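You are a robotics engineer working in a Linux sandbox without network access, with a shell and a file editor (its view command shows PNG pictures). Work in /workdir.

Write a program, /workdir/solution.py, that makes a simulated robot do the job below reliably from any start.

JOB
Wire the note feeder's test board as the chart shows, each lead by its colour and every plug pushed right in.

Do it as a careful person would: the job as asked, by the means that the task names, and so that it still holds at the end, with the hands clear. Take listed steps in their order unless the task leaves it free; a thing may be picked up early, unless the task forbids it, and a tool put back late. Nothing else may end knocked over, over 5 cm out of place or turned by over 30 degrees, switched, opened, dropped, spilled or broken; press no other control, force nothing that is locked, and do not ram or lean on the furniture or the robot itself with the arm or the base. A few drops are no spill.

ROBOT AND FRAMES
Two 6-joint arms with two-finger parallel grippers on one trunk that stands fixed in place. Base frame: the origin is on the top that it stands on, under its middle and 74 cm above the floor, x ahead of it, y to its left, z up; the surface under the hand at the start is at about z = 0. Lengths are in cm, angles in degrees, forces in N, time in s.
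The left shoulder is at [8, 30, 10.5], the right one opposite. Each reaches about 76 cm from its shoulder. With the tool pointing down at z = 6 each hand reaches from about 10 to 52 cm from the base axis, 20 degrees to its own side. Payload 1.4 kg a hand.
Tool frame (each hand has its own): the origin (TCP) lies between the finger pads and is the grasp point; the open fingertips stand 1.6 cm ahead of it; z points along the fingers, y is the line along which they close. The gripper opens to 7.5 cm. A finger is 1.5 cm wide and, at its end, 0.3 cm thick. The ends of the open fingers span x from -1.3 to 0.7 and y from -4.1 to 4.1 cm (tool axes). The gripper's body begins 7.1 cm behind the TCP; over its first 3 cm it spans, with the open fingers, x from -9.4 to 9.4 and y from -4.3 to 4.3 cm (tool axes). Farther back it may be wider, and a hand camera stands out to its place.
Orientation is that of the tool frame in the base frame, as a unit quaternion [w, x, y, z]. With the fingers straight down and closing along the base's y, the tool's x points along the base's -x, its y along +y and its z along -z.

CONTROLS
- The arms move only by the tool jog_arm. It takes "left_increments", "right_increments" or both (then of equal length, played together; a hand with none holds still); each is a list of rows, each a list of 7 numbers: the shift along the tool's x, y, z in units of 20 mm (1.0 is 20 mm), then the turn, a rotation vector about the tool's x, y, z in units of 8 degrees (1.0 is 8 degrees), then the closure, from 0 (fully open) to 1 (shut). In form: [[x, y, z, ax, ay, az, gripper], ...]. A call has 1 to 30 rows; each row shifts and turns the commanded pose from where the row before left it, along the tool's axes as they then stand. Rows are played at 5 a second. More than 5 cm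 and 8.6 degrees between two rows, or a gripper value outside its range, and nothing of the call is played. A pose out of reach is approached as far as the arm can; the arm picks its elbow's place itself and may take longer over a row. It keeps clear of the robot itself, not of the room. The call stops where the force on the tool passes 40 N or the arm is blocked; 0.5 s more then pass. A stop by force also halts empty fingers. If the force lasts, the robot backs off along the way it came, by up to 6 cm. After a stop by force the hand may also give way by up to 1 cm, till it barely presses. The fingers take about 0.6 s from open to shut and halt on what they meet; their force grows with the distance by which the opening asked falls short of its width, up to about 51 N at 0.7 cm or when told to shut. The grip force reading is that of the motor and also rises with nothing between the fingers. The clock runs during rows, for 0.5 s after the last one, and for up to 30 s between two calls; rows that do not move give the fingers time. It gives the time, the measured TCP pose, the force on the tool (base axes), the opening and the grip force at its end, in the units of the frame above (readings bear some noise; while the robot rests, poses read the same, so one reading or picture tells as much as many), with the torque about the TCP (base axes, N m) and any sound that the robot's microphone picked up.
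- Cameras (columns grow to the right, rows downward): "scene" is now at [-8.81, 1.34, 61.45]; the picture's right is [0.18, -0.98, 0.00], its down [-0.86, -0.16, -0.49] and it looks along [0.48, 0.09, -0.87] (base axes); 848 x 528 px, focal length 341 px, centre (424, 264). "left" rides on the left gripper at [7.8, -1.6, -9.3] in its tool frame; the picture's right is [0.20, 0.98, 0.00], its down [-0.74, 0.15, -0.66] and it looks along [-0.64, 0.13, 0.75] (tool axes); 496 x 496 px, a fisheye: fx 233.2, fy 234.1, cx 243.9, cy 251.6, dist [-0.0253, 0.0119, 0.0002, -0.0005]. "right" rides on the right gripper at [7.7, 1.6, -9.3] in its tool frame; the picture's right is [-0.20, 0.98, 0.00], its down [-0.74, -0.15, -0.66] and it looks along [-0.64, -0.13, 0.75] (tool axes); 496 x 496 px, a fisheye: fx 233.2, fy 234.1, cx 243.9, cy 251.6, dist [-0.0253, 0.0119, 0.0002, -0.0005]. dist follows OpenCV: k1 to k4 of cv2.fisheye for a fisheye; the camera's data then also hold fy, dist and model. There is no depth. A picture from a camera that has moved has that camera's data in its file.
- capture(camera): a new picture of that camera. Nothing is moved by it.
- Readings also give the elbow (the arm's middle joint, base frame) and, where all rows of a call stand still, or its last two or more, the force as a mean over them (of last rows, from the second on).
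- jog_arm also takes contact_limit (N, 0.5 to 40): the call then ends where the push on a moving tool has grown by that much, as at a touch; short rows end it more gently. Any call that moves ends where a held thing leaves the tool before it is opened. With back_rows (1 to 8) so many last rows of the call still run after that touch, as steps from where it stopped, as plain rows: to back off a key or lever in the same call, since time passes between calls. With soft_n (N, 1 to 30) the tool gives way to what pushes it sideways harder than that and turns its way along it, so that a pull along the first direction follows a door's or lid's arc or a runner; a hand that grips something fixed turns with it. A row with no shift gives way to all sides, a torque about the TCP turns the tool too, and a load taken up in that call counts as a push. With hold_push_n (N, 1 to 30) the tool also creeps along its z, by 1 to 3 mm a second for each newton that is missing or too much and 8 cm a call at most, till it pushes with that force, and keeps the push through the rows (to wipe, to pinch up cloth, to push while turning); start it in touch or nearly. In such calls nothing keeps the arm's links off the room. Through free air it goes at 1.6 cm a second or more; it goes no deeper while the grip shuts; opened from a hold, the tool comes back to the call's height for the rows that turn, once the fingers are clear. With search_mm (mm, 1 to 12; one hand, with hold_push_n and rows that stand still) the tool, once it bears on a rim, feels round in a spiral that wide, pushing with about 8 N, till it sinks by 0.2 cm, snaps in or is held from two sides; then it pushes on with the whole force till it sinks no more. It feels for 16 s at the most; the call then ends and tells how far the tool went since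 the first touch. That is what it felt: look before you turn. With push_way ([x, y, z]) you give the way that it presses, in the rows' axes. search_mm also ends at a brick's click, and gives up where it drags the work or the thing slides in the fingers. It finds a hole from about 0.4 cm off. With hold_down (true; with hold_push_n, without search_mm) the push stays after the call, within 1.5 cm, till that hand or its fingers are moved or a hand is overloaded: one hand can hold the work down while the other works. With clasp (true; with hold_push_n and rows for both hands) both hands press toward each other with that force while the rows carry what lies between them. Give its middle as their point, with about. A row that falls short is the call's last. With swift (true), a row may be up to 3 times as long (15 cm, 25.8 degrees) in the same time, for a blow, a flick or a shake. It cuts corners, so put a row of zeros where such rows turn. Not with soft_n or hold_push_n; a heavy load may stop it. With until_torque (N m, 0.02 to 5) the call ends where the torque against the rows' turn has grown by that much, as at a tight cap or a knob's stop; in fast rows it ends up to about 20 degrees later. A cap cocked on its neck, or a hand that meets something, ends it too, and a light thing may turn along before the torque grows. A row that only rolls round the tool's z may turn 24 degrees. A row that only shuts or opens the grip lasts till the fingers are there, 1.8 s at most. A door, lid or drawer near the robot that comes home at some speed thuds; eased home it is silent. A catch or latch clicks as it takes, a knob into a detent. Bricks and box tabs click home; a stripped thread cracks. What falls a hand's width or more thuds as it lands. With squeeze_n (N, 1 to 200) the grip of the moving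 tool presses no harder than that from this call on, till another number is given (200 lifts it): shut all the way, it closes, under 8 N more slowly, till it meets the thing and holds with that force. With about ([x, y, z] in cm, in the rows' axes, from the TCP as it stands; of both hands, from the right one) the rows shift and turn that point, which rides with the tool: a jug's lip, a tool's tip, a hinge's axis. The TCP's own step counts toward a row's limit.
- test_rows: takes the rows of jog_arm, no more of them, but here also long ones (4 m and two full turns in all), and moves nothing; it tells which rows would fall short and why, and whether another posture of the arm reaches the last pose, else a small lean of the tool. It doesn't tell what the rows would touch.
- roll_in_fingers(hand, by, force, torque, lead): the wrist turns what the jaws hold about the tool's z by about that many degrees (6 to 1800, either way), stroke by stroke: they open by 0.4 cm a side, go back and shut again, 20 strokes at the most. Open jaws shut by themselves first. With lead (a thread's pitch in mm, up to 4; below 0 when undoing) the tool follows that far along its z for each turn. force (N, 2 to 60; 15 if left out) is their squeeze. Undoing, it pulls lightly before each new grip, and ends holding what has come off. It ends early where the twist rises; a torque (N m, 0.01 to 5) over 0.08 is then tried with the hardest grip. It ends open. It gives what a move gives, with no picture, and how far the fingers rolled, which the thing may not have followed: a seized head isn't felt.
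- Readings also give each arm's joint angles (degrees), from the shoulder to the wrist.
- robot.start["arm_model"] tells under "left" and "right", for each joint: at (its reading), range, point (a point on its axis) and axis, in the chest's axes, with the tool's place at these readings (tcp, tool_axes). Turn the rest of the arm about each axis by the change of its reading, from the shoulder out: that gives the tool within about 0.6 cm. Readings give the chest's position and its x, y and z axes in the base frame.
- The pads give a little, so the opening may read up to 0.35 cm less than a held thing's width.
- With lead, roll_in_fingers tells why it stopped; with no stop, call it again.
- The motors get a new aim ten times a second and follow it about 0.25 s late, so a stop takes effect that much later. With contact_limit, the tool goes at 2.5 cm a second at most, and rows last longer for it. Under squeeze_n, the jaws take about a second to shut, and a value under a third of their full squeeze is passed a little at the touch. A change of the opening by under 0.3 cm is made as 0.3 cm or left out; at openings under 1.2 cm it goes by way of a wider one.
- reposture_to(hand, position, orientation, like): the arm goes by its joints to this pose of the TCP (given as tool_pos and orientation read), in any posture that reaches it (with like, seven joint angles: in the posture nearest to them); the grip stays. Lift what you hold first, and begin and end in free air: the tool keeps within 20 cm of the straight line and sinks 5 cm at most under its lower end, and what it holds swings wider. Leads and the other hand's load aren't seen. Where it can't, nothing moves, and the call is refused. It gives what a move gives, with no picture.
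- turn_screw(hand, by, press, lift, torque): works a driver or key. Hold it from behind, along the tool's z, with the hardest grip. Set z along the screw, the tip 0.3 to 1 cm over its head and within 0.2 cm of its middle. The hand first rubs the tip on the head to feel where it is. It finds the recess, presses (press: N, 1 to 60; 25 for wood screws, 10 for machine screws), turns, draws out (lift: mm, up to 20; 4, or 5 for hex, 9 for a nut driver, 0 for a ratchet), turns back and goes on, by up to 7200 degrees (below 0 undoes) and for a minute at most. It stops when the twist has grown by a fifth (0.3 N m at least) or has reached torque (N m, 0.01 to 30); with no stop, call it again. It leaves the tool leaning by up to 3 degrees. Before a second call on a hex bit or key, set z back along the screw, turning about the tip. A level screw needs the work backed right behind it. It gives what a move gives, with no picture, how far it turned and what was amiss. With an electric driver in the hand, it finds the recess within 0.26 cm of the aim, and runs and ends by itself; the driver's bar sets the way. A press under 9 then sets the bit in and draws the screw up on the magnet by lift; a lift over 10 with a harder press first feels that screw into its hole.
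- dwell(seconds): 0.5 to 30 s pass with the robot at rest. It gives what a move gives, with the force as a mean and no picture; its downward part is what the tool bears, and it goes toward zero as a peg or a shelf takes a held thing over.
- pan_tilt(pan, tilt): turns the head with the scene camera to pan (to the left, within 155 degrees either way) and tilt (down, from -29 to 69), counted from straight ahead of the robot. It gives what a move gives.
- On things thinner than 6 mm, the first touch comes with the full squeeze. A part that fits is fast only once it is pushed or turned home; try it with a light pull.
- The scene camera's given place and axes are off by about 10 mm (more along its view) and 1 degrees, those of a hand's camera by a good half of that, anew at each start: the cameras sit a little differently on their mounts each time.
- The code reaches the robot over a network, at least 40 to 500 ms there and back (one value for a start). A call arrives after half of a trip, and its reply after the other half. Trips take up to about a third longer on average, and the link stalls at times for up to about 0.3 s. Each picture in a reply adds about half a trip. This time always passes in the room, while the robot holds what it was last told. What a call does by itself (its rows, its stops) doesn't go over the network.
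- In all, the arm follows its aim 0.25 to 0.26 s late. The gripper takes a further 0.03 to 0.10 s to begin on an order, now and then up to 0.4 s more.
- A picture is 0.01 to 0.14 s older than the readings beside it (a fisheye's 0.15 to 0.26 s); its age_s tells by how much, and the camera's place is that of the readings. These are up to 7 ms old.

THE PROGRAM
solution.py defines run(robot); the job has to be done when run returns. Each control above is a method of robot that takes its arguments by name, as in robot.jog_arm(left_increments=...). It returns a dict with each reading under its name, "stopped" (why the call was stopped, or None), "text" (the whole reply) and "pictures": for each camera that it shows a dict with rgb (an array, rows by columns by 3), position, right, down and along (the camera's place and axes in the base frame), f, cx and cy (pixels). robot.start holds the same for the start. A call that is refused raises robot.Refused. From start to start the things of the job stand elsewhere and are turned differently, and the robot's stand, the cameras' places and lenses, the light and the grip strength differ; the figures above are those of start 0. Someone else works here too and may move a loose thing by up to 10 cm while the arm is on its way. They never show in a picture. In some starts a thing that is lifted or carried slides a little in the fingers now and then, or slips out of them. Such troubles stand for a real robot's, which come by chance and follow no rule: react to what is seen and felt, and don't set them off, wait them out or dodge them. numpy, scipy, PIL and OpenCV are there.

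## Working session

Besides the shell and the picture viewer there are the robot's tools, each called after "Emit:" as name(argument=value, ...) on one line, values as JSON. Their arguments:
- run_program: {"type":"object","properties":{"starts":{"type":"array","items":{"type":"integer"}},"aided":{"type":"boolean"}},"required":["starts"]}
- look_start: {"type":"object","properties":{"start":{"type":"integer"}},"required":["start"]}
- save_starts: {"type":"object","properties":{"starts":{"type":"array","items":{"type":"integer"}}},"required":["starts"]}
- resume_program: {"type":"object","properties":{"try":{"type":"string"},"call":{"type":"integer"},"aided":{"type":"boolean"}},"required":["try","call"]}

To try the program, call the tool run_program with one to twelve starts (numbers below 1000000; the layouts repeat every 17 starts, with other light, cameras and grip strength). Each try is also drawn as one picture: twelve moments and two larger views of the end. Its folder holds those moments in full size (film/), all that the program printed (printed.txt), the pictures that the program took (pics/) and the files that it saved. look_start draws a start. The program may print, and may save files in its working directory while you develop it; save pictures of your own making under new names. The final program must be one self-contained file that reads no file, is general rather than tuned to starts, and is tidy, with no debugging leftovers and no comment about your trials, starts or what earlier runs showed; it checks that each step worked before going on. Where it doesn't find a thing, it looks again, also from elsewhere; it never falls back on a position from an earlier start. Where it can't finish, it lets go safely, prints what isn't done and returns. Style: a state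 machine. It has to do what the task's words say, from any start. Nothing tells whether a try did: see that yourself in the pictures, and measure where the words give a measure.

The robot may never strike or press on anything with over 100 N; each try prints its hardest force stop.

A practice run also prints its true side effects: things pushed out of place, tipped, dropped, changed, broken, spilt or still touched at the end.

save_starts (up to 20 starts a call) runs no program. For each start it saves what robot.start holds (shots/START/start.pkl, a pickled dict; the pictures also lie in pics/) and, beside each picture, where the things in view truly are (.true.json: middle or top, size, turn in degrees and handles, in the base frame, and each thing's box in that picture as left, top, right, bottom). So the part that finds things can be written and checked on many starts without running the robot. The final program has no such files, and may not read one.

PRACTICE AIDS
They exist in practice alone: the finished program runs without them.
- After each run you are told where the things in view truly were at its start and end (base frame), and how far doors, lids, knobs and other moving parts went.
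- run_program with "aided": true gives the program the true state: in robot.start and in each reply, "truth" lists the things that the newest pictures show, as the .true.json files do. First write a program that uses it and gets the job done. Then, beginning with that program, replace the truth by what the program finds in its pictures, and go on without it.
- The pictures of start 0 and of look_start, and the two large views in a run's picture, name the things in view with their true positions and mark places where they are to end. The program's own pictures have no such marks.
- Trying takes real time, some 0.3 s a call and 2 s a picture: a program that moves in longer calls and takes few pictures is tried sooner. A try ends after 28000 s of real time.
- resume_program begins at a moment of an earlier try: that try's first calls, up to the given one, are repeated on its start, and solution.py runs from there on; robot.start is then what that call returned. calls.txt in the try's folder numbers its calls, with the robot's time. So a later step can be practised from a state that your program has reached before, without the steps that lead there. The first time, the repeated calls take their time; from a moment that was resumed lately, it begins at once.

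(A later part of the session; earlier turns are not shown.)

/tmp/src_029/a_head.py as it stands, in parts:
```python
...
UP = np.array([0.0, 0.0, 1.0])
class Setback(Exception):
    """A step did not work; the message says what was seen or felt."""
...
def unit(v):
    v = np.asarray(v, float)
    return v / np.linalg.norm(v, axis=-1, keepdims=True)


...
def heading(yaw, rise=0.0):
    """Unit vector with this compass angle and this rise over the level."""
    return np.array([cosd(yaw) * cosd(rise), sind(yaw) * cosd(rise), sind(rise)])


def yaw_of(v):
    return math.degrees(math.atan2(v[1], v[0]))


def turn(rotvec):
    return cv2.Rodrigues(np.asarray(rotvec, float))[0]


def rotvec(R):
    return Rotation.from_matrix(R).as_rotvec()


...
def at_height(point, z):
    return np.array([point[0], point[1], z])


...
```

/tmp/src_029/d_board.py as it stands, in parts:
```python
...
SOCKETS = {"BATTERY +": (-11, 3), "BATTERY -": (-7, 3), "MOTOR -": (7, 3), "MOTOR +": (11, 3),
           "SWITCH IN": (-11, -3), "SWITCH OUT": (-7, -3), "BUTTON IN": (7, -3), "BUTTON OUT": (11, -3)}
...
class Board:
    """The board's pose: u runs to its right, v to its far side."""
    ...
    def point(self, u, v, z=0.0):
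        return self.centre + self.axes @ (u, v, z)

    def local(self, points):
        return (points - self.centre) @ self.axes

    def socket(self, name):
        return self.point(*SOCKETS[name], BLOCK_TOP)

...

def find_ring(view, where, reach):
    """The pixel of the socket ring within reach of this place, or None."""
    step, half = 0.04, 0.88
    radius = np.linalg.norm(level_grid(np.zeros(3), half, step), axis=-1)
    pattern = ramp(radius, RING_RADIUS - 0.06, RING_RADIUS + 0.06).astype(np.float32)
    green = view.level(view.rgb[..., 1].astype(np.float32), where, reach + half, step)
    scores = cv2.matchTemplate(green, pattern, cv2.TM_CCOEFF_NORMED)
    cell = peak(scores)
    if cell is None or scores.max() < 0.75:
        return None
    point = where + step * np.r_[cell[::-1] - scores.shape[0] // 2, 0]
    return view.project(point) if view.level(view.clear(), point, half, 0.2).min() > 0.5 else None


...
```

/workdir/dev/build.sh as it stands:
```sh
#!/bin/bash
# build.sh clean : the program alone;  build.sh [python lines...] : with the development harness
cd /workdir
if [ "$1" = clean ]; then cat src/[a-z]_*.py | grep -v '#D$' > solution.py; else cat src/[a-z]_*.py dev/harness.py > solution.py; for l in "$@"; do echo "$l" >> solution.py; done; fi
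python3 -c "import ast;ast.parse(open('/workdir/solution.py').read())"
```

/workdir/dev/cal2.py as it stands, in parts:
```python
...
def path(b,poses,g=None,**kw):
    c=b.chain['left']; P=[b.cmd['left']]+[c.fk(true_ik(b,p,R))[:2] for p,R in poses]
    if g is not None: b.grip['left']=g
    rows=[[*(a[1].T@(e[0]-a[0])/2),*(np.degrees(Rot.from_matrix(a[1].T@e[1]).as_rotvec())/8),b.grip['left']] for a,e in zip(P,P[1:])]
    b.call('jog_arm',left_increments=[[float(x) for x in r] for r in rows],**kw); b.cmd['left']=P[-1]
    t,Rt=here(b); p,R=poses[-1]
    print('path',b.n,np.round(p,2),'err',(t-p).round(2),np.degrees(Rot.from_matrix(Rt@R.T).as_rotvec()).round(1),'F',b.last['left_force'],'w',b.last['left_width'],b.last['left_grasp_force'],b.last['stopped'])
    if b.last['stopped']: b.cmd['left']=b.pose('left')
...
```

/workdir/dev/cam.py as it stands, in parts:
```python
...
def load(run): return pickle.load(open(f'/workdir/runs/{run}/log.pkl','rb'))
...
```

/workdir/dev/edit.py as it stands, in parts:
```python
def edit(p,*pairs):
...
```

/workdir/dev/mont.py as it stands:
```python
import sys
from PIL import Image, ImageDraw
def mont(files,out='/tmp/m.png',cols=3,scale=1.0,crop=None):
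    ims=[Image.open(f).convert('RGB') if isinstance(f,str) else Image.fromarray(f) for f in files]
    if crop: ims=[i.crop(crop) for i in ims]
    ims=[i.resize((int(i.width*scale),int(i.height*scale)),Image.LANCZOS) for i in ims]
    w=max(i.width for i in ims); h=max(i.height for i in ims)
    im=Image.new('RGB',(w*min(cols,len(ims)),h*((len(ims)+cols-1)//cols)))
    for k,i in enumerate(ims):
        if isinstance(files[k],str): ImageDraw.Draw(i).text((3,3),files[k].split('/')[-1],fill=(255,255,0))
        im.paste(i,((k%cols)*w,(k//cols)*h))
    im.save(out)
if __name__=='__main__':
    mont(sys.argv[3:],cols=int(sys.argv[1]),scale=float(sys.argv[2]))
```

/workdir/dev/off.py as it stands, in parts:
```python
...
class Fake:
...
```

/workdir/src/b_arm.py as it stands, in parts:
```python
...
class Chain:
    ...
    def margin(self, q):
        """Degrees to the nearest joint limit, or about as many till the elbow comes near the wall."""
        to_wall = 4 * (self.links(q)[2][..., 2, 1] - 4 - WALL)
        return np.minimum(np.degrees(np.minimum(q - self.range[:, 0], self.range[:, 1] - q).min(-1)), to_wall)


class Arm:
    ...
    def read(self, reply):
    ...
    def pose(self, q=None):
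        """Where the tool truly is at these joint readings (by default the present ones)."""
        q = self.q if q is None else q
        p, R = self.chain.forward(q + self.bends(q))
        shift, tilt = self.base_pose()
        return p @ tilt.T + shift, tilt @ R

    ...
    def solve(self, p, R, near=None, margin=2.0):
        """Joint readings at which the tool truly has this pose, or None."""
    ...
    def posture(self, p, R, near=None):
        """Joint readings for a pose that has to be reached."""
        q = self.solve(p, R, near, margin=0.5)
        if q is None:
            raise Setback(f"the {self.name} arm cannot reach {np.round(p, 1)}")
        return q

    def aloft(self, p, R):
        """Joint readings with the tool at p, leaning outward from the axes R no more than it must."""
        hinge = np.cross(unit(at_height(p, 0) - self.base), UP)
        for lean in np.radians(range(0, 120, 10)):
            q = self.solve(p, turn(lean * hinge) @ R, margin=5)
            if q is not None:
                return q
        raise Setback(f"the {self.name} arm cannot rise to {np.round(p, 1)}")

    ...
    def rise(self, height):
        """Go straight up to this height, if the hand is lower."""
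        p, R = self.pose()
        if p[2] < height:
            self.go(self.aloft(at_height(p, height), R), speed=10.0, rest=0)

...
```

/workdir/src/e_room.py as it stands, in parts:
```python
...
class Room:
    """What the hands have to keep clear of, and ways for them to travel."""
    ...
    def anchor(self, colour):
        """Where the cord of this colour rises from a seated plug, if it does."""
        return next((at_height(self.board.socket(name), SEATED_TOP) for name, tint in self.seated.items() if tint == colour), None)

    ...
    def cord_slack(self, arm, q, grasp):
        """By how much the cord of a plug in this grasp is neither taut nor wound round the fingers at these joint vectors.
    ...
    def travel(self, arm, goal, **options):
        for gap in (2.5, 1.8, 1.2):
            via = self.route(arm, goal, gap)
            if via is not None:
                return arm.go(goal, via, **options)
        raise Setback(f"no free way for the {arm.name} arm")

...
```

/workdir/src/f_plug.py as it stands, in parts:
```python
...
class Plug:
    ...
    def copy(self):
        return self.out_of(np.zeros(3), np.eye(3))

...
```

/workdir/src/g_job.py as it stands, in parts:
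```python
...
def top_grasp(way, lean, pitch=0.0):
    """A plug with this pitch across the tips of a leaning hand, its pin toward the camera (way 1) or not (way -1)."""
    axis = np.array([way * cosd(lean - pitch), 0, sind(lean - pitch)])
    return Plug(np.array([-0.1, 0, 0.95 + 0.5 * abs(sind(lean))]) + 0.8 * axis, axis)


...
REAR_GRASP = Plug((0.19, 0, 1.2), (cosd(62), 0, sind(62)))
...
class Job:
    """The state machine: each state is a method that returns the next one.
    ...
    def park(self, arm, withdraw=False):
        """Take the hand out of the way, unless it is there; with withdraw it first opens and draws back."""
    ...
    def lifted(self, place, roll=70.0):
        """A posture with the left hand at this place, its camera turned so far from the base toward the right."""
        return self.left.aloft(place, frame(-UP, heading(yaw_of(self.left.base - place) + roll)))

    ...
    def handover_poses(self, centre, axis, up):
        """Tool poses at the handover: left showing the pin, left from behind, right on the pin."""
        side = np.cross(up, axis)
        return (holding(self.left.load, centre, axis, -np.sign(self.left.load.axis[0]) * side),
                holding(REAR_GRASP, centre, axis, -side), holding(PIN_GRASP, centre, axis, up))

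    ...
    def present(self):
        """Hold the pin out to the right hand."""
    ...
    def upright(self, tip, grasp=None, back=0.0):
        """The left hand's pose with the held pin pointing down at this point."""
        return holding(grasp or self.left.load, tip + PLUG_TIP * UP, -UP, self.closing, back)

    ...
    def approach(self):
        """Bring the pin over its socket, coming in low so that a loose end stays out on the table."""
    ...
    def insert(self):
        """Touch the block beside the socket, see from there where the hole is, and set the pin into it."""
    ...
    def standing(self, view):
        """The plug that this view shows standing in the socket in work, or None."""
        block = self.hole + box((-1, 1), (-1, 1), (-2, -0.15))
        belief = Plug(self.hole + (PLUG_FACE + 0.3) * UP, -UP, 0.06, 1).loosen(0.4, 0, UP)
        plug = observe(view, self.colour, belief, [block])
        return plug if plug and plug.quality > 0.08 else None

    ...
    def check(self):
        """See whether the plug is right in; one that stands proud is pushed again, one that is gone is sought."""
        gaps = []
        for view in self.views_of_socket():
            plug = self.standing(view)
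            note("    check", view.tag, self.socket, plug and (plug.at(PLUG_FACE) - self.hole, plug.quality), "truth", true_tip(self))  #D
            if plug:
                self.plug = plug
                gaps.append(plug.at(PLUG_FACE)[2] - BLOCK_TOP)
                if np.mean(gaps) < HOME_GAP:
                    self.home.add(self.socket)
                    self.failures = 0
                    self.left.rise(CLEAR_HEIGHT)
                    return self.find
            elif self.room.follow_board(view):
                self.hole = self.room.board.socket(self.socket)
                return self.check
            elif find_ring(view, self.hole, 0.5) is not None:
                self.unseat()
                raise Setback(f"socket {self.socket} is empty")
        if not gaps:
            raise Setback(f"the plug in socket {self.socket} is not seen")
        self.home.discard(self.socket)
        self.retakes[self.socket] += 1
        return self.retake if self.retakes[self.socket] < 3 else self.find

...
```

View /tmp/m.png

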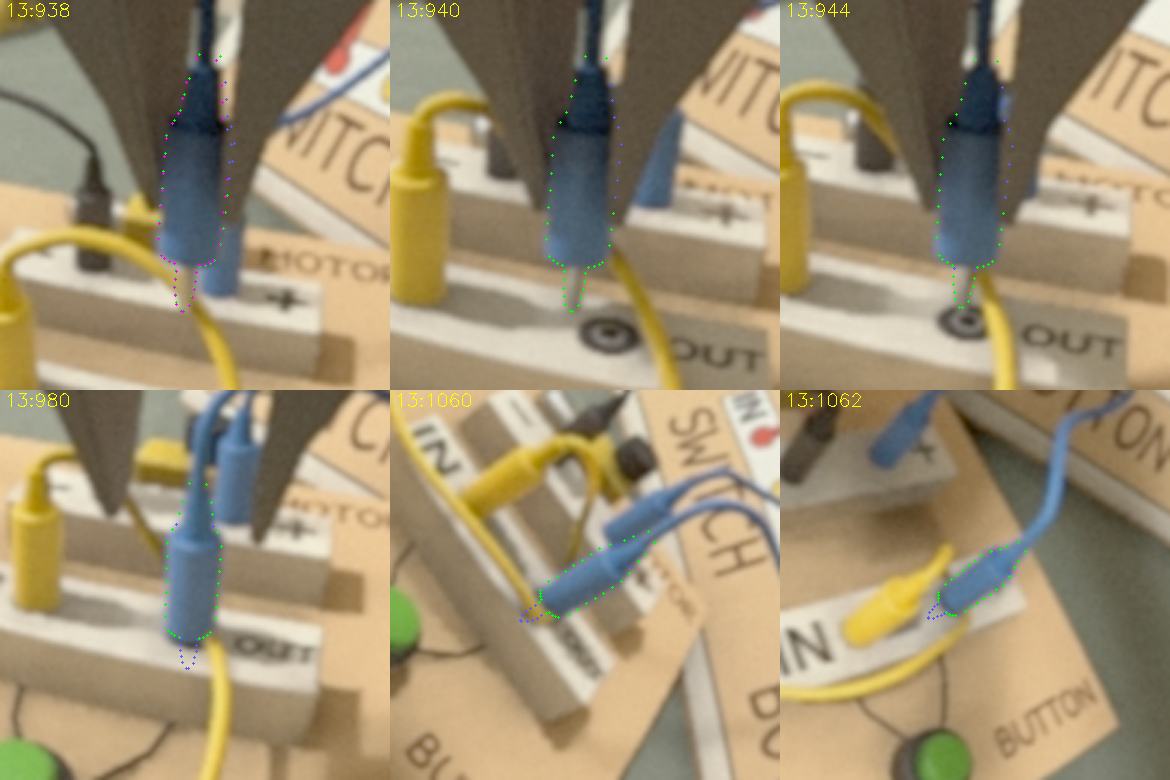

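```bash
cd /workdir; for r in runs/029_*; do awk '/STATE seat/{n=0; printf "\n%s:", $3} /eased/{gsub(/[\[\]]/," "); printf " %s/%s", $4,$NF}' $r/notes.txt | tr '\n' ';' | cut -c1-330; echo; done
cat > dev/plan1.py <<'E'
"""offline planner test: python3 dev/plan1.py starts..."""
exec(open('/workdir/dev/off.py').read())
import time
WIRING={'red':['BATTERY +','SWITCH IN'],'yellow':['SWITCH OUT','BUTTON IN'],'blue':['MOTOR +','BUTTON OUT'],'black':['BATTERY -','MOTOR -']}
def setup(s):
    start=pickle.load(open(f'/workdir/shots/{s}/start.pkl','rb')); J=Job(Fake(start)); J.robot.Refused=KeyError
    T=json.load(open(f'/workdir/shots/{s}/pics/000_scene.true.json'))['things']
    b=[t for t in T if 'board' in t['name']][0]; B=Board(*b['centre'][:2],b['yaw'])
    C=Board(*B.point(0,CH)[:2],B.yaw)
    J.room=Room(B,C,(J.left,J.right)); J.wiring=WIRING; J.T=T
    for a in (J.left,J.right):
        def go(q,via=(),a=a,**k):
            a.path=[a.q,*via,q]; a.q=a.reading=a.aim=q
        a.go=go; a.opening=2.4
    return J
CH=21.0
if __name__=='__main__':
  for s in sys.argv[1:]:
    J=setup(s); room=J.room; B=room.board; L,Rr=J.left,J.right
    print('start',s,B.centre[:2],B.yaw)
    J.todo=['yellow','yellow','black','black','red','red','blue','blue']
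    while J.todo:
        J.colour=J.todo[0]; room.leash=room.anchor(J.colour); J.trailing=None if room.leash is not None else B.point(-30 if J.colour=='blue' else 30,5); out=f'  {J.colour:6}'; t=time.time()
        try:
            L.load=None; Rr.load=None; J.park(Rr); L.load=top_grasp(-1,8)
            L.q=J.lifted(B.point(28,3,6) if (room.leash is None)!=(J.colour=='blue') else B.point(-27,-6,6))
            nxt=J.present()
            if nxt!=J.clamp: raise Setback('no station')
            ps=J.handover_poses(*J.station); out+=f' st {B.local(J.station[0]).round()} x{J.station[0][0]:.0f} yaw{yaw_of(J.station[1]):.0f} m '
            out+=' '.join(f'{a.chain.margin(a.solve(*p)):.0f}' for a,p in zip((L,L,Rr),ps))
            room.travel(Rr,Rr.posture(ps[2][0]-8*ps[2][1][:,2],ps[2][1])); out+=f' r{len(Rr.path)-2}'
            L.load=REAR_GRASP.copy(); L.q=L.solve(*ps[1]); J.park(Rr); out+=f' r{len(Rr.path)-2}'
            out+=f' slack {room.cord_slack(L,L.q,L.load):.1f}'
            J.approach(); path=np.vstack([np.linspace(a,b,20) for a,b in zip(L.path,L.path[1:])])
            out+=f' | {J.socket:10} side {(yaw_of(np.cross(UP,J.closing))-B.yaw+180)%360-180:.0f} via{len(L.path)-2} m{L.chain.margin(L.q):.0f} cord {room.cord_slack(L,path,L.load).min():.1f} len {np.abs(np.diff(L.path,axis=0)).max(1).sum()/np.abs(L.path[-1]-L.path[0]).max():.1f} z{L.pose(path)[0][:,2].max():.0f}'
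            if J.trailing is not None: out+=f' spot {B.local(J.trailing)[:2].round()}'
            J.hole=B.socket(J.socket); room.seated[J.socket]=J.todo.pop(0); L.load=None; R0=L.pose()[1]; L.rise(20); out+=f' rise {np.degrees(np.linalg.norm(rotvec(R0.T@L.pose()[1]))):.0f}'
        except Setback as e:
            out+=f' !! {e}'
            free=[n for n in WIRING[J.colour] if n not in room.seated]; room.seated[min(free,key=lambda n:SOCKETS[n][0]-SOCKETS[n][1])]=J.todo.pop(0)
        print(out,f'{time.time()-t:.1f}s')
E
python3 dev/plan1.py 0 5 11 13 8
```

```text
;red: -1.43/0.94 -1.52/0.08;yellow: -1.4/0.96 -1.51/0.11 -1.6/0.08;yellow: -1.37/0.94 -1.47/0.09;black: -1.39/0.73 -1.48/0.08;blue: -1.43/1.02 -1.5/0.07;red: -1.39/0.84 -1.44/0.06;blue: -1.38/1.03 -1.49/0.11 -1.55/0.06;black: -1.16/0.61 -1.44/0.28 -1.49/0.05

;red: -1.42/1.08 -1.49/0.07;yellow: -1.45/1.03 -1.52/0.06;yellow: -1.41/1.04 -1.45/0.05;black: -1.47/1.04 -1.56/0.09;black: -1.12/0.42 -1.48/0.36 -1.59/0.12 -1.74/0.15;blue: -1.47/1.06 -1.59/0.12 -1.69/0.09;red: -1.43/1.07 -1.49/0.06;blue: -1.39/0.89 -1.49/0.1

;red: -1.42/1.08 -1.5/0.08;yellow: -1.1/0.7 -1.49/0.39 -1.61/0.12 -1.66/0.05;black: -1.42/1.05 -1.52/0.1;black: -0.93/0.5 -1.46/0.53 -1.54/0.08;blue: -1.45/0.95 -1.55/0.09;red: -1.4/1.03 -1.45/0.06;blue: -1.22/0.89 -1.33/0.11 -1.41/0.09;yellow: -1.39/0.97 -1.46/0.07

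;red: -1.38/1.02 -1.47/0.09;yellow: -1.36/0.94 -1.45/0.09;yellow: -1.04/0.64 -1.45/0.41 -1.53/0.07;black: -1.4/0.98 -1.47/0.07;black: -1.37/1.04 -1.44/0.07

;red: -1.38/1.05 -1.45/0.07;yellow: -1.36/0.9 -1.4/0.03;yellow: -1.38/1.0 -1.45/0.07;black: -1.39/1.0 -1.45/0.06;black: -1.39/1.03 -1.47/0.08;blue: -1.41/0.77 -1.5/0.09;red: -1.1/0.65 -1.45/0.35 -1.47/0.03;blue: -1.38/1.01 -1.42/0.04

;red: -1.47/1.08 -1.57/0.1;yellow: -1.43/1.01 -1.54/0.11 -1.66/0.11 -1.71/0.05;yellow: -1.41/1.05 -1.49/0.08;black: -1.49/1.03 -1.54/0.05;black: -1.44/1.07 -1.49/0.04;blue: -1.42/1.06 -1.55/0.13 -1.71/0.15 -1.83/0.12;red: -1.44/1.1 -1.53/0.09;blue: -1.44/1.08 -1.51/0.08

start 0 [24.2 28.9] -91.0
  yellow st [23.  4. 19.] x28 yaw-104 m 45 26 19 r0 r0 slack inf | SWITCH OUT side 1 via0 m9 cord inf len 1.0 z13 spot [-28.   4.] rise 30 0.2s
  yellow st [ 9.  6. 19.] x30 yaw-80 m 38 18 25 r0 r0 slack 5.5 | BUTTON IN  side -49 via1 m10 cord 4.0 len 1.0 z19 rise 20 0.3s
  black  st [26.  6. 20.] x30 yaw-102 m 50 20 21 r0 r0 slack inf | BATTERY -  side -9 via1 m18 cord inf len 1.1 z13 spot [-28.   4.] rise 10 0.3s
  black  st [11.  5. 19.] x29 yaw-86 m 41 18 24 r0 r0 slack 5.3 | MOTOR -    side -39 via2 m15 cord 2.2 len 1.0 z20 rise 10 0.2s
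  red    st [26.  6. 21.] x29 yaw-108 m 42 26 11 r0 r0 slack inf | BATTERY +  side -39 via0 m34 cord inf len 1.0 z13 spot [-28.   4.] rise 0 0.2s
  red    st [ 6.  7. 21.] x31 yaw-71 m 32 20 32 r1 r1 slack 5.1 | SWITCH IN  side -109 via5 m18 cord 0.9 len 1.3 z23 rise 10 2.6s
  blue   st [26.  5. 21.] x29 yaw-106 m 49 24 13 r0 r0 slack inf | MOTOR +    side -149 via0 m33 cord inf len 1.0 z13 spot [28.  2.] rise 0 0.2s
  blue   st [24.  4. 20.] x28 yaw-103 m 50 24 19 r0 r0 slack 8.6 | BUTTON OUT side -69 via1 m17 cord 1.7 len 1.0 z25 rise 10 0.2s
start 5 [24.9 32.5] -94.0
  yellow st [27.  6. 20.] x29 yaw-107 m 52 25 18 r0 r0 slack inf | SWITCH OUT side 4 via0 m16 cord inf len 1.0 z13 spot [-28.  -4.] rise 10 0.2sTraceback (most recent call last):
  File "/workdir/dev/plan1.py", line 37, in <module>
    J.hole=B.socket(J.socket); room.seated[J.socket]=J.todo.pop(0); L.load=None; R0=L.pose()[1]; L.rise(20); out+=f' rise {np.degrees(np.linalg.norm(rotvec(R0.T@L.pose()[1]))):.0f}'
                                                                                                 ~~~~~~^^^^
  File "/workdir/src/b_arm.py", line 288, in rise
    self.go(self.aloft(at_height(p, height), R), speed=10.0, rest=0)
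            ~~~~~~~~~~^^^^^^^^^^^^^^^^^^^^^^^^^
  File "/workdir/src/b_arm.py", line 194, in aloft
    raise Setback(f"the {self.name} arm cannot rise to {np.round(p, 1)}")
Setback: the left arm cannot rise to [21.2 25.4 20. ]

During handling of the above exception, another exception occurred:

Traceback (most recent call last):
  File "/workdir/dev/plan1.py", line 40, in <module>
    free=[n for n in WIRING[J.colour] if n not in room.seated]; room.seated[min(free,key=lambda n:SOCKETS[n][0]-SOCKETS[n][1])]=J.todo.pop(0)
                                                                            ~~~^^^^^^^^^^^^^^^^^^^^^^^^^^^^^^^^^^^^^^^^^^^^^^^
ValueError: min() iterable argument is empty
```

```bash
cd /workdir; cat > /tmp/t.py <<'E'
__name__='x'
exec(open('/workdir/dev/plan1.py').read())
J=setup(5); L=J.left; B=J.room.board; L.load=REAR_GRASP.copy()
print(np.degrees(L.chain.range))
for side in (4,-20,-50):
    J.closing=np.cross(heading(B.yaw+side),UP); q=L.solve(*J.upright(B.socket('BUTTON IN')+2*UP)); 
    if q is None: continue
    p,R=L.pose(q); print(side,p,np.degrees(q)); o=unit(at_height(p,0)-L.base)
    for sh in (0,2,4,6):
        row=[]
        for lean in range(-20,60,10):
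            s=L.solve(at_height(p,20)+sh*o,turn(np.radians(lean)*np.cross(o,UP))@R,q,margin=-50); row.append(None if s is None else round(float(L.chain.margin(s))))
        print('  ',sh,row)
E
python3 /tmp/t.py
```

```text
Traceback (most recent call last):
  File "/tmp/t.py", line 2, in <module>
    exec(open('/workdir/dev/plan1.py').read())
    ~~~~^^^^^^^^^^^^^^^^^^^^^^^^^^^^^^^^^^^^^^
  File "<string>", line 2, in <module>
  File "<string>", line 5, in <module>
ModuleNotFoundError: No module named 'mont'
```

```bash
cd /workdir; cp /tmp/t.py dev/t46.py; python3 dev/t46.py
```

```text
[[-148.  173.]
 [ -88.  118.]
 [   2.  175.]
 [ -88.   88.]
 [   2.  178.]
 [-118.  118.]]
-20 [21.26 25.36 10.5 ] [ 31.09 -24.32 127.69  80.08 117.89  98.02]
   0 [-23, -18, -13, -7, -3, 0, -7, -30]
   2 [-23, -17, -10, -4, 1, 7, 5, -4]
   4 [-23, -16, -9, -2, 5, 12, 13, 9]
   6 [-23, -15, -7, 1, 8, 16, 17, 16]
-50 [21.1  25.49 10.5 ] [ 29.8  -34.7  133.09  68.89 115.47  63.03]
   0 [-12, -6, 0, 5, 10, 13, 11, -12]
   2 [-11, -4, 3, 9, 15, 21, 26, 21]
   4 [-10, -3, 5, 12, 20, 27, 30, 21]
   6 [-9, -1, 7, 15, 24, 32, 34, 25]
```

```bash
cd /workdir; cat > /tmp/e1.py <<'E'
import sys; sys.path.insert(0,'/workdir/dev')
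from edit import edit
edit('b_arm.py',
('''        """Joint readings with the tool at p, leaning outward from the axes R no more than it must."""
        hinge = np.cross(unit(at_height(p, 0) - self.base), UP)
        for lean in np.radians(range(0, 120, 10)):
            q = self.solve(p, turn(lean * hinge) @ R, margin=5)
''','''        """Joint readings for this high pose, with the tool swung outward no more than it must be."""
        outward = unit(at_height(p, 0) - self.base)
        for lean in np.radians(range(0, 120, 10)):
            q = self.solve(p + 5 * math.sin(lean) * outward, turn(lean * np.cross(outward, UP)) @ R, margin=3)
'''))
edit('d_board.py',
('''def find_ring(view, where, reach):
    """The pixel of the socket ring within reach of this place, or None."""''','''def find_ring(view, where, reach, least=0.75):
    """The pixel of the socket ring within reach of this place, if one matches at least so well."""'''),
('''scores.max() < 0.75:''','''scores.max() < least:'''))
edit('g_job.py',
('''plug.quality > 0.08 else None''','''plug.quality > 0.18 else None'''),
('''find_ring(view, self.hole, 0.5) is not None:''','''find_ring(view, self.hole, 0.5, least=0.85) is not None:'''),
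)
E
python3 /tmp/e1.py; python3 dev/plan1.py 5 11 13 8 1 2 > /tmp/o1 & python3 dev/plan1.py 3 4 6 7 9 10 12 14 15 16 > /tmp/o2; wait; cat /tmp/o1; cat /tmp/o2 | awk '/start/{printf "\n%s",$0;next} /!!/{print;next} {match($0,/side -?[0-9]+ via[0-9]+/); printf " | %s",substr($0,RSTART+5,RLENGTH-5)}'
```

```text
start 5 [24.9 32.5] -94.0
  yellow st [27.  6. 20.] x29 yaw-107 m 52 25 18 r0 r0 slack inf | SWITCH OUT side 4 via0 m16 cord inf len 1.0 z13 spot [-28.  -4.] rise 10 0.2s
  yellow st [13.  5. 19.] x29 yaw-75 m 37 21 24 r0 r0 slack 2.6 | BUTTON IN  side -26 via1 m6 cord 1.9 len 1.0 z20 rise 20 0.4s
  black  st [26.  7. 20.] x30 yaw-100 m 50 23 20 r0 r0 slack inf | BATTERY -  side 4 via1 m18 cord inf len 1.2 z14 spot [-28.  -4.] rise 10 0.3s
  black  st [10.  7. 20.] x31 yaw-74 m 41 19 28 r0 r0 slack 5.8 | MOTOR -    side -36 via1 m18 cord 3.8 len 1.0 z20 rise 10 0.2s
  red    st [24.  6. 20.] x29 yaw-98 m 44 27 23 r0 r0 slack inf | BATTERY +  side 24 via0 m13 cord inf len 1.0 z12 spot [-28.  -4.] rise 10 0.2s
  red    st [ 8.  5. 20.] x30 yaw-63 m 25 21 26 r1 r1 slack 4.1 | SWITCH IN  side -86 via3 m27 cord 0.9 len 1.1 z27 rise 0 1.1s
  blue   st [27.  6. 20.] x29 yaw-101 m 47 21 20 r0 r0 slack inf | MOTOR +    side -156 via0 m26 cord inf len 1.0 z13 spot [28.  6.] rise 0 0.3s
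  blue   st [27.  7. 21.] x30 yaw-100 m 42 20 21 r0 r0 slack 5.5 | BUTTON OUT side -56 via1 m14 cord 5.0 len 1.0 z21 rise 10 0.2s
start 11 [29.9 26.6] -78.0
  yellow st [26. -1. 20.] x34 yaw-105 m 58 23 18 r0 r0 slack inf | SWITCH OUT side -32 via0 m16 cord inf len 1.0 z12 spot [-28.   6.] rise 10 0.3s
  yellow st [10. -3. 21.] x29 yaw-89 m 39 18 26 r0 r0 slack 5.8 | BUTTON IN  side -62 via0 m19 cord 5.6 len 1.0 z21 rise 10 0.2s
  black  st [22. -3. 20.] x32 yaw-100 m 47 20 23 r0 r0 slack inf | BATTERY -  side -22 via1 m17 cord inf len 1.0 z12 spot [-28.   6.] rise 10 0.3s
  black  st [ 8. -1. 20.] x31 yaw-84 m 36 20 28 r0 r0 slack 6.4 | MOTOR -    side -52 via2 m19 cord 5.6 len 1.0 z21 rise 10 0.3s
  red    st [24. -1. 19.] x34 yaw-103 m 53 23 19 r0 r0 slack inf | BATTERY +  side -82 via0 m39 cord inf len 1.0 z13 spot [-28.   6.] rise 0 0.3s
  red    st [ 6.  2. 21.] x33 yaw-72 m 37 24 31 r0 r0 slack 4.8 | SWITCH IN  side -132 via3 m21 cord -0.2 len 1.3 z27 rise 0 2.1s
  blue   st [25. -2. 20.] x33 yaw-104 m 51 20 20 r0 r0 slack inf | MOTOR +    side -152 via0 m39 cord inf len 1.0 z12 spot [ 28. -12.] rise 0 0.2s
  blue   st [24. -1. 22.] x34 yaw-100 m 46 17 25 r0 r0 slack 6.7 | BUTTON OUT side -92 via1 m31 cord 5.4 len 1.0 z22 rise 0 0.2s
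start 13 [33.8 31.6] -76.0
  yellow st [25. -6. 20.] x34 yaw-99 m 56 26 19 r0 r0 slack inf | SWITCH OUT side -14 via0 m16 cord inf len 1.0 z12 spot [-28.   0.] rise 10 0.2s
  yellow st [ 9. -6. 21.] x30 yaw-79 m 38 17 30 r0 r0 slack 5.8 | BUTTON IN  side -44 via0 m17 cord 5.6 len 1.0 z21 rise 10 0.2s
  black  st [24. -6. 20.] x34 yaw-98 m 51 25 22 r0 r0 slack inf | BATTERY -  side -14 via1 m17 cord inf len 1.6 z18 spot [-28.   0.] rise 10 0.3s
  black  st [10. -2. 20.] x34 yaw-74 m 42 23 32 r0 r0 slack 4.6 | MOTOR -    side -44 via1 m20 cord 3.8 len 1.0 z21 rise 10 0.2s
  red    st [23. -8. 20.] x32 yaw-98 m 49 25 22 r0 r0 slack inf | BATTERY +  side -44 via0 m36 cord inf len 1.0 z13 spot [-28.   0.] rise 0 0.3s
  red    st [ 5. -4. 20.] x31 yaw-65 m 33 20 27 r0 r0 slack 4.0 | SWITCH IN  side -94 via2 m37 cord 3.8 len 1.2 z21 rise 0 0.3s
  blue   st [23. -5. 20.] x34 yaw-92 m 45 19 22 r0 r0 slack inf | MOTOR +    side -154 via0 m36 cord inf len 1.0 z12 spot [ 28. -12.] rise 0 0.2s
  blue   st [23. -8. 20.] x31 yaw-97 m 44 23 22 r0 r0 slack 5.8 | BUTTON OUT side -94 via1 m37 cord 3.0 len 1.0 z21 rise 0 0.2s
start 8 [33.  29.2] -96.0
  yellow st [27.  4. 20.] x34 yaw-105 m 58 23 18 r0 r0 slack inf | SWITCH OUT side -4 via0 m20 cord inf len 1.0 z12 spot [-28.  -8.] rise 10 0.3s
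  yellow st [10. -1. 21.] x31 yaw-81 m 40 18 29 r0 r0 slack 5.6 | BUTTON IN  side -34 via0 m18 cord 5.5 len 1.0 z21 rise 10 0.2s
  black  st [28.  3. 21.] x33 yaw-108 m 50 25 19 r0 r0 slack inf | BATTERY -  side -4 via2 m19 cord inf len 1.6 z18 spot [-28.  -8.] rise 10 0.3s
  black  st [ 9.  3. 21.] x35 yaw-71 m 38 24 27 r0 r0 slack 5.7 | MOTOR -    side -24 via1 m16 cord 5.6 len 1.1 z21 rise 10 0.2s
  red    st [27.  5. 21.] x35 yaw-101 m 50 19 22 r0 r0 slack inf | BATTERY +  side -44 via0 m40 cord inf len 1.0 z12 spot [-28.  -8.] rise 0 0.3s
  red    st [ 4.  4. 20.] x36 yaw-64 m 43 26 23 r1 r1 slack 6.5 | SWITCH IN  side -94 via2 m35 cord -0.3 len 1.0 z21 rise 0 0.5s
  blue   st [26.  4. 20.] x34 yaw-100 m 46 17 19 r0 r0 slack inf | MOTOR +    side -154 via0 m31 cord inf len 1.0 z12 spot [28. -4.] rise 0 0.3s
  blue   st [26.  4. 20.] x34 yaw-98 m 50 16 20 r0 r0 slack 6.7 | BUTTON OUT side -94 via2 m37 cord 0.7 len 1.2 z21 rise 0 0.2s
start 1 [29.1 31.9] -103.0
  yellow st [27.  6. 20.] x29 yaw-107 m 53 25 16 r0 r0 slack inf | SWITCH OUT side 13 via0 m18 cord inf len 1.0 z12 spot [-28. -12.] rise 10 0.3s
  yellow st [10.  4. 20.] x31 yaw-79 m 37 18 29 r1 r1 slack 5.3 | BUTTON IN  side -27 via0 m15 cord 4.4 len 1.0 z20 rise 10 0.3s
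  black  st [23.  6. 20.] x30 yaw-105 m 50 22 22 r0 r0 slack inf | BATTERY -  side 13 via2 m17 cord inf len 1.4 z15 spot [-28. -12.] rise 10 0.5s
  black  st [11.  5. 19.] x32 yaw-79 m 44 19 27 r2 r2 slack 5.3 | MOTOR -    side -17 via1 m16 cord 2.1 len 1.0 z20 rise 10 0.4s
  red    st [26.  8. 21.] x31 yaw-103 m 48 24 21 r0 r0 slack inf | BATTERY +  side 23 via0 m15 cord inf len 1.0 z12 spot [-28. -12.] rise 10 0.2s
  red    st [ 6.  5. 20.] x32 yaw-68 m 42 19 29 r1 r2 slack 4.8 | SWITCH IN  side -87 via2 m31 cord 1.6 len 1.0 z24 rise 0 1.5s
  blue   st [25.  7. 20.] x30 yaw-103 m 49 26 22 r0 r0 slack inf | MOTOR +    side -157 via0 m23 cord inf len 1.0 z13 spot [28.  6.] rise 0 0.3s
  blue   st [26.  8. 20.] x31 yaw-100 m 49 21 20 r0 r0 slack 7.0 | BUTTON OUT side -47 via2 m19 cord 3.3 len 1.0 z23 rise 0 0.2s
start 2 [30.6 32.2] -97.0
  yellow st [27.  6. 20.] x34 yaw-102 m 57 25 19 r0 r0 slack inf | SWITCH OUT side 7 via0 m18 cord inf len 1.0 z12 spot [-28. -12.] rise 10 0.2s
  yellow st [10.  4. 20.] x33 yaw-77 m 41 19 31 r0 r0 slack 5.1 | BUTTON IN  side -33 via0 m18 cord 4.3 len 1.0 z20 rise 10 0.2s
  black  st [27.  3. 19.] x30 yaw-104 m 51 26 21 r0 r0 slack inf | BATTERY -  side 7 via1 m17 cord inf len 1.0 z18 spot [-28. -12.] rise 10 0.3s
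  black  st [11.  5. 20.] x34 yaw-77 m 45 22 29 r0 r0 slack 4.8 | MOTOR -    side -23 via1 m18 cord 2.5 len 1.0 z20 rise 10 0.2s
  red    st [25.  6. 19.] x33 yaw-100 m 51 27 20 r0 r0 slack inf | BATTERY +  side 27 via0 m9 cord inf len 1.0 z12 spot [-28. -12.] rise 10 0.2s
  red    st [ 6.  6. 20.] x36 yaw-65 m 42 23 24 r2 r1 slack 5.2 | SWITCH IN  side -93 via2 m32 cord -0.0 len 1.0 z21 rise 0 1.1s
  blue   st [26.  5. 20.] x33 yaw-97 m 47 20 21 r0 r0 slack inf | MOTOR +    side -153 via0 m28 cord inf len 1.0 z12 spot [28.  2.] rise 0 0.3s
  blue   st [25.  6. 22.] x33 yaw-96 m 44 21 25 r0 r0 slack 6.4 | BUTTON OUT side -63 via1 m27 cord 5.2 len 1.0 z22 rise 0 0.3s

start 3 [30.9 32.2] -88.0 | -2 via0 | -42 via0 | -2 via2 | -32 via1 | -42 via0 | -92 via2 | -152 via0 | -82 via1
start 4 [31.4 31.5] -97.0 | 7 via0 | -33 via0 | 7 via1 | -23 via1 | 27 via0 | -93 via2 | -153 via0 | -73 via1
start 6 [30.5 31.1] -85.0 | -15 via0 | -45 via0 | -5 via1 | -35 via1 | -75 via0 | -95 via2 | -155 via0 | -95 via2
start 7 [32.3 32.4] -97.0 | 7 via0 | -23 via0 | 7 via1 | -23 via1 | 27 via0 | -93 via1 | -153 via0 | -73 via2
start 9 [30.5 30.3] -94.0 | -6 via0 | -36 via0 | 4 via2 | -26 via1 | 24 via0 | -86 via1 | -156 via0 | -76 via1
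start 10 [31.9 29.7] -104.0 | 14 via0 | -26 via0 | 4 via1 | -26 via1 | 24 via0 | -86 via3 | -156 via0 | -66 via1
start 12 [30.  26.2] -100.0 | -10 via0 | -40 via0 | 0 via2 | -30 via1 | -40 via0 | -90 via1 | -150 via0 | -80 via2
start 14 [31.8 24.9] -101.0 | -9 via0 | -39 via0 | -9 via1 | -29 via1 | -39 via0 | -89 via1 | -149 via0 | -89 via2
start 15 [32.9 32.3] -82.0 | -8 via0 | -38 via0 | -8 via2 | -38 via1 | -78 via0 | -88 via1 | -158 via0 | -88 via1
start 16 [30.8 33.4] -92.0 | 2 via0 | -28 via1 | 2 via1 | -28 via1 | 22 via0 | -88 via2 | -158 via0 | -68 via1
```

```bash
cd /workdir; cat >> dev/harness.py <<'E'
_print = print
def print(*a, **k):
    if 'file' in k or str(a[0]).startswith(('All', 'Not')): _print(*a, **k)
E
bash dev/build.sh && python3 dev/lint.py
```

```text
unused global _time
attribute never read last
long 112 126
long 459 128
long 485 139
long 769 131
long 823 126
long 888 131
long 889 134
long 1023 170
long 1211 171
long 1280 156
long 1381 130
long 1419 129
long 1547 139
long 1584 133
long 1598 172
long 1615 127
long 1667 138
long 1748 152
long 1764 150
long 1768 179
long 1770 144
long 1790 152
long 1811 195
```

Emit:
run_program(starts=[0,1,2,8,11,13], aided=true)

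```text
start 0: the program ran to its end; ended at 1301 s after 778 calls; force stops 0; side effects: none; picture: runs/030_start0/film.png
truly, at the start (base frame, cm): red lead middle [20.0, -0.1, 0.3]; red plug middle [28.6, 4.3, 0.6], turned 99.0 degrees; red plug middle [29.8, 0.5, 0.6], turned 79.0 degrees; yellow lead middle [24.0, -5.8, 0.3]; yellow plug middle [33.4, -3.3, 0.6], turned 76.0 degrees; yellow plug middle [33.5, -7.3, 0.6], turned -80.0 degrees; blue lead middle [38.6, 50.1, 0.3]; blue plug middle [38.3, 59.9, 0.6], turned 156.0 degrees; blue plug middle [42.3, 59.1, 0.6], turned -2.0 degrees; black lead middle [18.3, -19.7, 0.3]; black plug middle [25.5, -13.2, 0.6], turned 109.0 degrees; black plug middle [27.6, -16.6, 0.6], turned -48.0 degrees; wiring chart middle [54.0, 24.4, 13.3], turned -91.0 degrees; test board middle [24.2, 28.9, 3.0], turned -91.0 degrees
truly, at the end (base frame, cm): red lead middle [25.9, 42.3, 13.9]; red plug middle [21.5, 40.0, 5.8], turned 28.0 degrees; red plug middle [27.5, 39.9, 5.8], turned 51.0 degrees; yellow lead middle [22.4, 31.1, 12.4]; yellow plug middle [21.1, 22.0, 5.8], turned 73.0 degrees; yellow plug middle [21.4, 36.0, 5.8], turned 80.0 degrees; blue lead middle [24.6, 18.3, 14.1]; blue plug middle [27.0, 17.9, 5.8], turned -59.0 degrees; blue plug middle [21.0, 18.0, 5.8], turned -125.0 degrees; black lead middle [30.4, 28.9, 7.4]; black plug middle [27.4, 35.9, 5.8], turned 42.0 degrees; black plug middle [27.1, 21.9, 5.8], turned -5.0 degrees; test board middle [24.2, 28.9, 3.0], turned -91.0 degrees; yellow t-shirt middle [41.6, 82.8, 3.2], its own corners (two of the hem, then the upper outer ends) [[42.0, 74.9, 0.1], [41.2, 82.1, 0.1], [51.4, 87.7, 0.1], [33.9, 77.3, 0.1]],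 the middle of its top edge [43.8, 91.2, 0.5], 20% lying open; wiring chart middle [54.0, 24.4, 13.3], turned -91.0 degrees
All eight plugs are in.

start 1: the program ran to its end; ended at 1476 s after 883 calls; force stops 4, the hardest at 45 N; side effects: none; picture: runs/030_start1/film.png
truly, at the start (base frame, cm): red lead middle [26.6, 7.7, 0.3]; red plug middle [36.5, 8.8, 0.6], turned 70.0 degrees; red plug middle [35.7, 5.9, 0.6], turned 29.0 degrees; yellow lead middle [28.1, -0.2, 0.3]; yellow plug middle [37.8, 1.1, 0.6], turned 85.0 degrees; yellow plug middle [37.5, -2.9, 0.6], turned -79.0 degrees; blue lead middle [30.8, 51.6, 0.3]; blue plug middle [33.5, 61.1, 0.6], turned 76.0 degrees; blue plug middle [37.0, 59.3, 0.6], turned 112.0 degrees; black lead middle [37.5, 2.2, 0.3]; black plug middle [47.4, 2.8, 0.6], turned 72.0 degrees; black plug middle [46.7, -1.1, 0.6], turned 48.0 degrees; test board middle [29.1, 31.9, 3.1], turned -103.0 degrees; wiring chart middle [59.2, 28.7, 13.3], turned -88.0 degrees
truly, at the end (base frame, cm): red lead middle [31.1, 45.3, 13.6]; red plug middle [29.1, 43.4, 5.8], turned 18.0 degrees; red plug middle [34.9, 42.1, 5.8], turned 96.0 degrees; yellow lead middle [29.9, 33.4, 12.2]; yellow plug middle [24.9, 25.9, 5.8], turned 106.0 degrees; yellow plug middle [28.2, 39.5, 5.8], turned 87.0 degrees; blue lead middle [27.3, 24.0, 13.1]; blue plug middle [29.8, 20.7, 5.9], turned -79.0 degrees; blue plug middle [24.0, 22.0, 5.8], turned -126.0 degrees; black lead middle [34.0, 32.9, 13.5]; black plug middle [30.8, 24.6, 5.8], turned 101.0 degrees; black plug middle [34.0, 38.2, 5.8], turned 85.0 degrees; test board middle [29.5, 32.0, 3.0], turned -103.0 degrees; wiring chart middle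 [59.2, 28.7, 13.3], turned -88.0 degrees; yellow t-shirt middle [46.6, 87.8, 3.2], its own corners (two of the hem, then the upper outer ends) [[47.0, 79.9, 0.1], [46.2, 87.1, 0.1], [56.4, 92.7, 0.1], [38.9, 82.3, 0.1]], the middle of its top edge [48.8, 96.2, 0.5], 20% lying open
All eight plugs are in.

start 2: the program ran to its end; ended at 1656 s after 872 calls; force stops 0; side effects: none; picture: runs/030_start2/film.png
truly, at the start (base frame, cm): red lead middle [29.1, 7.1, 0.3]; red plug middle [38.8, 8.1, 0.6], turned 73.0 degrees; red plug middle [38.3, 4.1, 0.6], turned -85.0 degrees; yellow lead middle [27.2, -2.1, 0.3]; yellow plug middle [36.6, 0.6, 0.6], turned 83.0 degrees; yellow plug middle [36.9, -3.4, 0.6], turned -74.0 degrees; blue lead middle [41.1, 59.9, 0.3]; blue plug middle [43.9, 69.3, 0.6], turned 140.0 degrees; blue plug middle [47.4, 67.3, 0.6], turned -17.0 degrees; black lead middle [28.2, -12.6, 0.3]; black plug middle [37.1, -8.5, 0.6], turned 92.0 degrees; black plug middle [38.0, -12.4, 0.6], turned -65.0 degrees; test board middle [30.6, 32.2, 3.0], turned -97.0 degrees; wiring chart middle [59.9, 34.1, 13.3], turned -84.0 degrees
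truly, at the end (base frame, cm): red lead middle [37.6, 42.3, 13.7]; red plug middle [39.1, 43.5, 5.8], turned 107.0 degrees; red plug middle [33.3, 45.1, 5.8], turned -100.0 degrees; yellow lead middle [25.8, 35.4, 10.2]; yellow plug middle [28.4, 27.8, 5.8], turned 98.0 degrees; yellow plug middle [31.1, 42.3, 5.5], turned 144.0 degrees; blue lead middle [28.8, 25.3, 13.0]; blue plug middle [33.1, 22.3, 5.8], turned -83.0 degrees; blue plug middle [27.3, 24.0, 5.8], turned -107.0 degrees; black lead middle [40.4, 32.9, 9.8]; black plug middle [38.0, 39.7, 5.8], turned 81.0 degrees; black plug middle [34.2, 26.2, 5.8], turned -8.0 degrees; test board middle [33.2, 33.7, 3.0], turned -106.0 degrees; wiring chart middle [59.9, 34.1, 13.3], turned -84.0 degrees; yellow t-shirt middle [46.6, 87.8, 3.2], its own corners (two of the hem, then the upper outer ends) [[47.0, 79.9, 0.1], [46.2, 87.1, 0.1], [56.4, 92.7, 0.1], [38.9, 82.3, 0.1]], the middle of its top edge [48.8, 96.2, 0.5], 20% lying open
All eight plugs are in.

start 8: the program ran to its end; ended at 1649 s after 777 calls; force stops 1, the hardest at 40 N; side effects: none; picture: runs/030_start8/film.png
truly, at the start (base frame, cm): red lead middle [27.9, 5.3, 0.3]; red plug middle [37.5, 7.3, 0.6], turned 79.0 degrees; red plug middle [37.5, 3.3, 0.6], turned -81.0 degrees; yellow lead middle [28.0, -1.2, 0.3]; yellow plug middle [37.7, 2.0, 0.6], turned 86.0 degrees; yellow plug middle [37.5, -3.5, 0.6], turned -146.0 degrees; blue lead middle [47.9, 60.0, 0.3]; blue plug middle [43.2, 68.5, 0.6], turned -174.0 degrees; blue plug middle [47.1, 69.7, 0.6], turned 29.0 degrees; black lead middle [38.8, -3.4, 0.3]; black plug middle [48.5, -5.5, 0.6], turned 61.0 degrees; black plug middle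 [46.8, -9.1, 0.6], turned -61.0 degrees; test board middle [33.0, 29.2, 3.0], turned -96.0 degrees; wiring chart middle [59.5, 28.0, 13.3], turned -92.0 degrees
truly, at the end (base frame, cm): red lead middle [38.8, 39.2, 11.5]; red plug middle [31.3, 40.5, 5.8], turned 62.0 degrees; red plug middle [37.2, 39.8, 5.8], turned 40.0 degrees; yellow lead middle [32.3, 30.8, 12.8]; yellow plug middle [29.3, 22.6, 5.8], turned 94.0 degrees; yellow plug middle [30.8, 36.5, 5.8], turned 84.0 degrees; blue lead middle [34.5, 18.0, 13.7]; blue plug middle [34.8, 17.9, 5.8], turned -73.0 degrees; blue plug middle [28.8, 18.6, 5.8], turned -136.0 degrees; black lead middle [36.6, 30.1, 13.7]; black plug middle [36.8, 35.8, 5.8], turned 65.0 degrees; black plug middle [35.2, 21.9, 5.8], turned 31.0 degrees; test board middle [33.0, 29.2, 3.0], turned -96.0 degrees; yellow t-shirt middle [46.6, 87.8, 3.2], its own corners (two of the hem, then the upper outer ends) [[47.0, 79.9, 0.1], [46.2, 87.1, 0.1], [56.4, 92.7, 0.1], [38.9, 82.3, 0.1]], the middle of its top edge [48.8, 96.2, 0.5], 20% lying open; wiring chart middle [59.5, 28.0, 13.3], turned -92.0 degrees
All eight plugs are in.

start 11: the program ran to its end; ended at 1342 s after 838 calls; force stops 0; side effects: none; picture: runs/030_start11/film.png
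truly, at the start (base frame, cm): red lead middle [20.0, -0.7, 0.3]; red plug middle [28.6, 3.8, 0.6], turned 95.0 degrees; red plug middle [29.7, 0.0, 0.6], turned -63.0 degrees; yellow lead middle [22.0, -7.2, 0.3]; yellow plug middle [31.3, -4.3, 0.6], turned 85.0 degrees; yellow plug middle [31.7, -8.2, 0.6], turned -73.0 degrees; blue lead middle [40.1, 44.3, 0.3]; blue plug middle [36.7, 53.5, 0.6], turned 159.0 degrees; blue plug middle [40.7, 54.0, 0.6], turned 14.0 degrees; black lead middle [25.0, -15.3, 0.3]; black plug middle [34.1, -11.8, 0.6], turned 88.0 degrees; black plug middle [34.7, -15.8, 0.6], turned -69.0 degrees; test board middle [29.9, 26.6, 3.0], turned -78.0 degrees; wiring chart middle [55.3, 25.3, 13.3], turned -89.0 degrees
truly, at the end (base frame, cm): red lead middle [32.1, 36.9, 12.0]; red plug middle [24.8, 36.8, 5.8], turned 19.0 degrees; red plug middle [30.7, 38.0, 5.8], turned 58.0 degrees; yellow lead middle [31.6, 27.2, 11.4]; yellow plug middle [28.4, 19.1, 5.8], turned 70.0 degrees; yellow plug middle [25.6, 32.8, 5.8], turned 67.0 degrees; blue lead middle [31.8, 17.0, 13.6]; blue plug middle [35.1, 16.4, 5.8], turned 16.0 degrees; blue plug middle [29.2, 15.2, 5.8], turned -134.0 degrees; black lead middle [37.2, 29.0, 9.2]; black plug middle [31.5, 34.0, 5.8], turned 75.0 degrees; black plug middle [34.3, 20.3, 5.8], turned 16.0 degrees; test board middle [29.9, 26.6, 3.0], turned -78.0 degrees; yellow t-shirt middle [41.6, 82.8, 3.2], its own corners (two of the hem, then the upper outer ends) [[42.0, 74.9, 0.1], [41.2, 82.1, 0.1], [51.4, 87.7, 0.1], [33.9, 77.3, 0.1]], the middle of its top edge [43.8, 91.2, 0.5], 20% lying open; wiring chart middle [55.3, 25.3, 13.3], turned -89.0 degrees
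All eight plugs are in.

start 13: the program ran to its end; ended at 1428 s after 751 calls; force stops 0; side effects: none; picture: runs/030_start13/film.png
truly, at the start (base frame, cm): red lead middle [29.0, 6.6, 0.3]; red plug middle [38.4, 9.0, 0.6], turned 82.0 degrees; red plug middle [38.7, 5.0, 0.6], turned -69.0 degrees; yellow lead middle [27.3, 0.4, 0.3]; yellow plug middle [37.1, 1.4, 0.6], turned -27.0 degrees; yellow plug middle [36.6, -2.6, 0.6], turned -117.0 degrees; blue lead middle [36.8, 62.3, 0.3]; blue plug middle [36.3, 72.0, 0.6], turned 160.0 degrees; blue plug middle [40.3, 71.4, 0.6], turned 2.0 degrees; black lead middle [39.4, -3.6, 0.3]; black plug middle [49.1, -3.7, 0.6], turned 62.0 degrees; black plug middle [48.2, -7.6, 0.6], turned -87.0 degrees; test board middle [33.8, 31.6, 3.0], turned -76.0 degrees; wiring chart middle [60.9, 33.2, 13.3], turned -91.0 degrees
truly, at the end (base frame, cm): red lead middle [32.1, 43.1, 14.8]; red plug middle [34.0, 43.0, 5.8], turned 57.0 degrees; red plug middle [28.2, 41.6, 5.8], turned -42.0 degrees; yellow lead middle [29.3, 29.7, 10.6]; yellow plug middle [29.2, 37.7, 5.8], turned 85.0 degrees; yellow plug middle [32.6, 24.1, 5.8], turned -166.0 degrees; blue lead middle [38.7, 18.9, 13.6]; blue plug middle [39.3, 21.7, 5.8], turned -54.0 degrees; blue plug middle [33.5, 20.2, 5.8], turned -96.0 degrees; black lead middle [38.3, 33.1, 7.6]; black plug middle [35.0, 39.2, 5.8], turned 64.0 degrees; black plug middle [38.4, 25.6, 5.8], turned 53.0 degrees; test board middle [33.8, 31.6, 3.0], turned -76.0 degrees; wiring chart middle [60.9, 33.2, 13.3], turned -91.0 degrees; yellow t-shirt middle [46.6, 87.8, 3.2], its own corners (two of the hem, then the upper outer ends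) [[47.0, 79.9, 0.1], [46.2, 87.1, 0.1], [56.4, 92.7, 0.1], [38.9, 82.3, 0.1]], the middle of its top edge [48.8, 96.2, 0.5], 20% lying open
All eight plugs are in.
```

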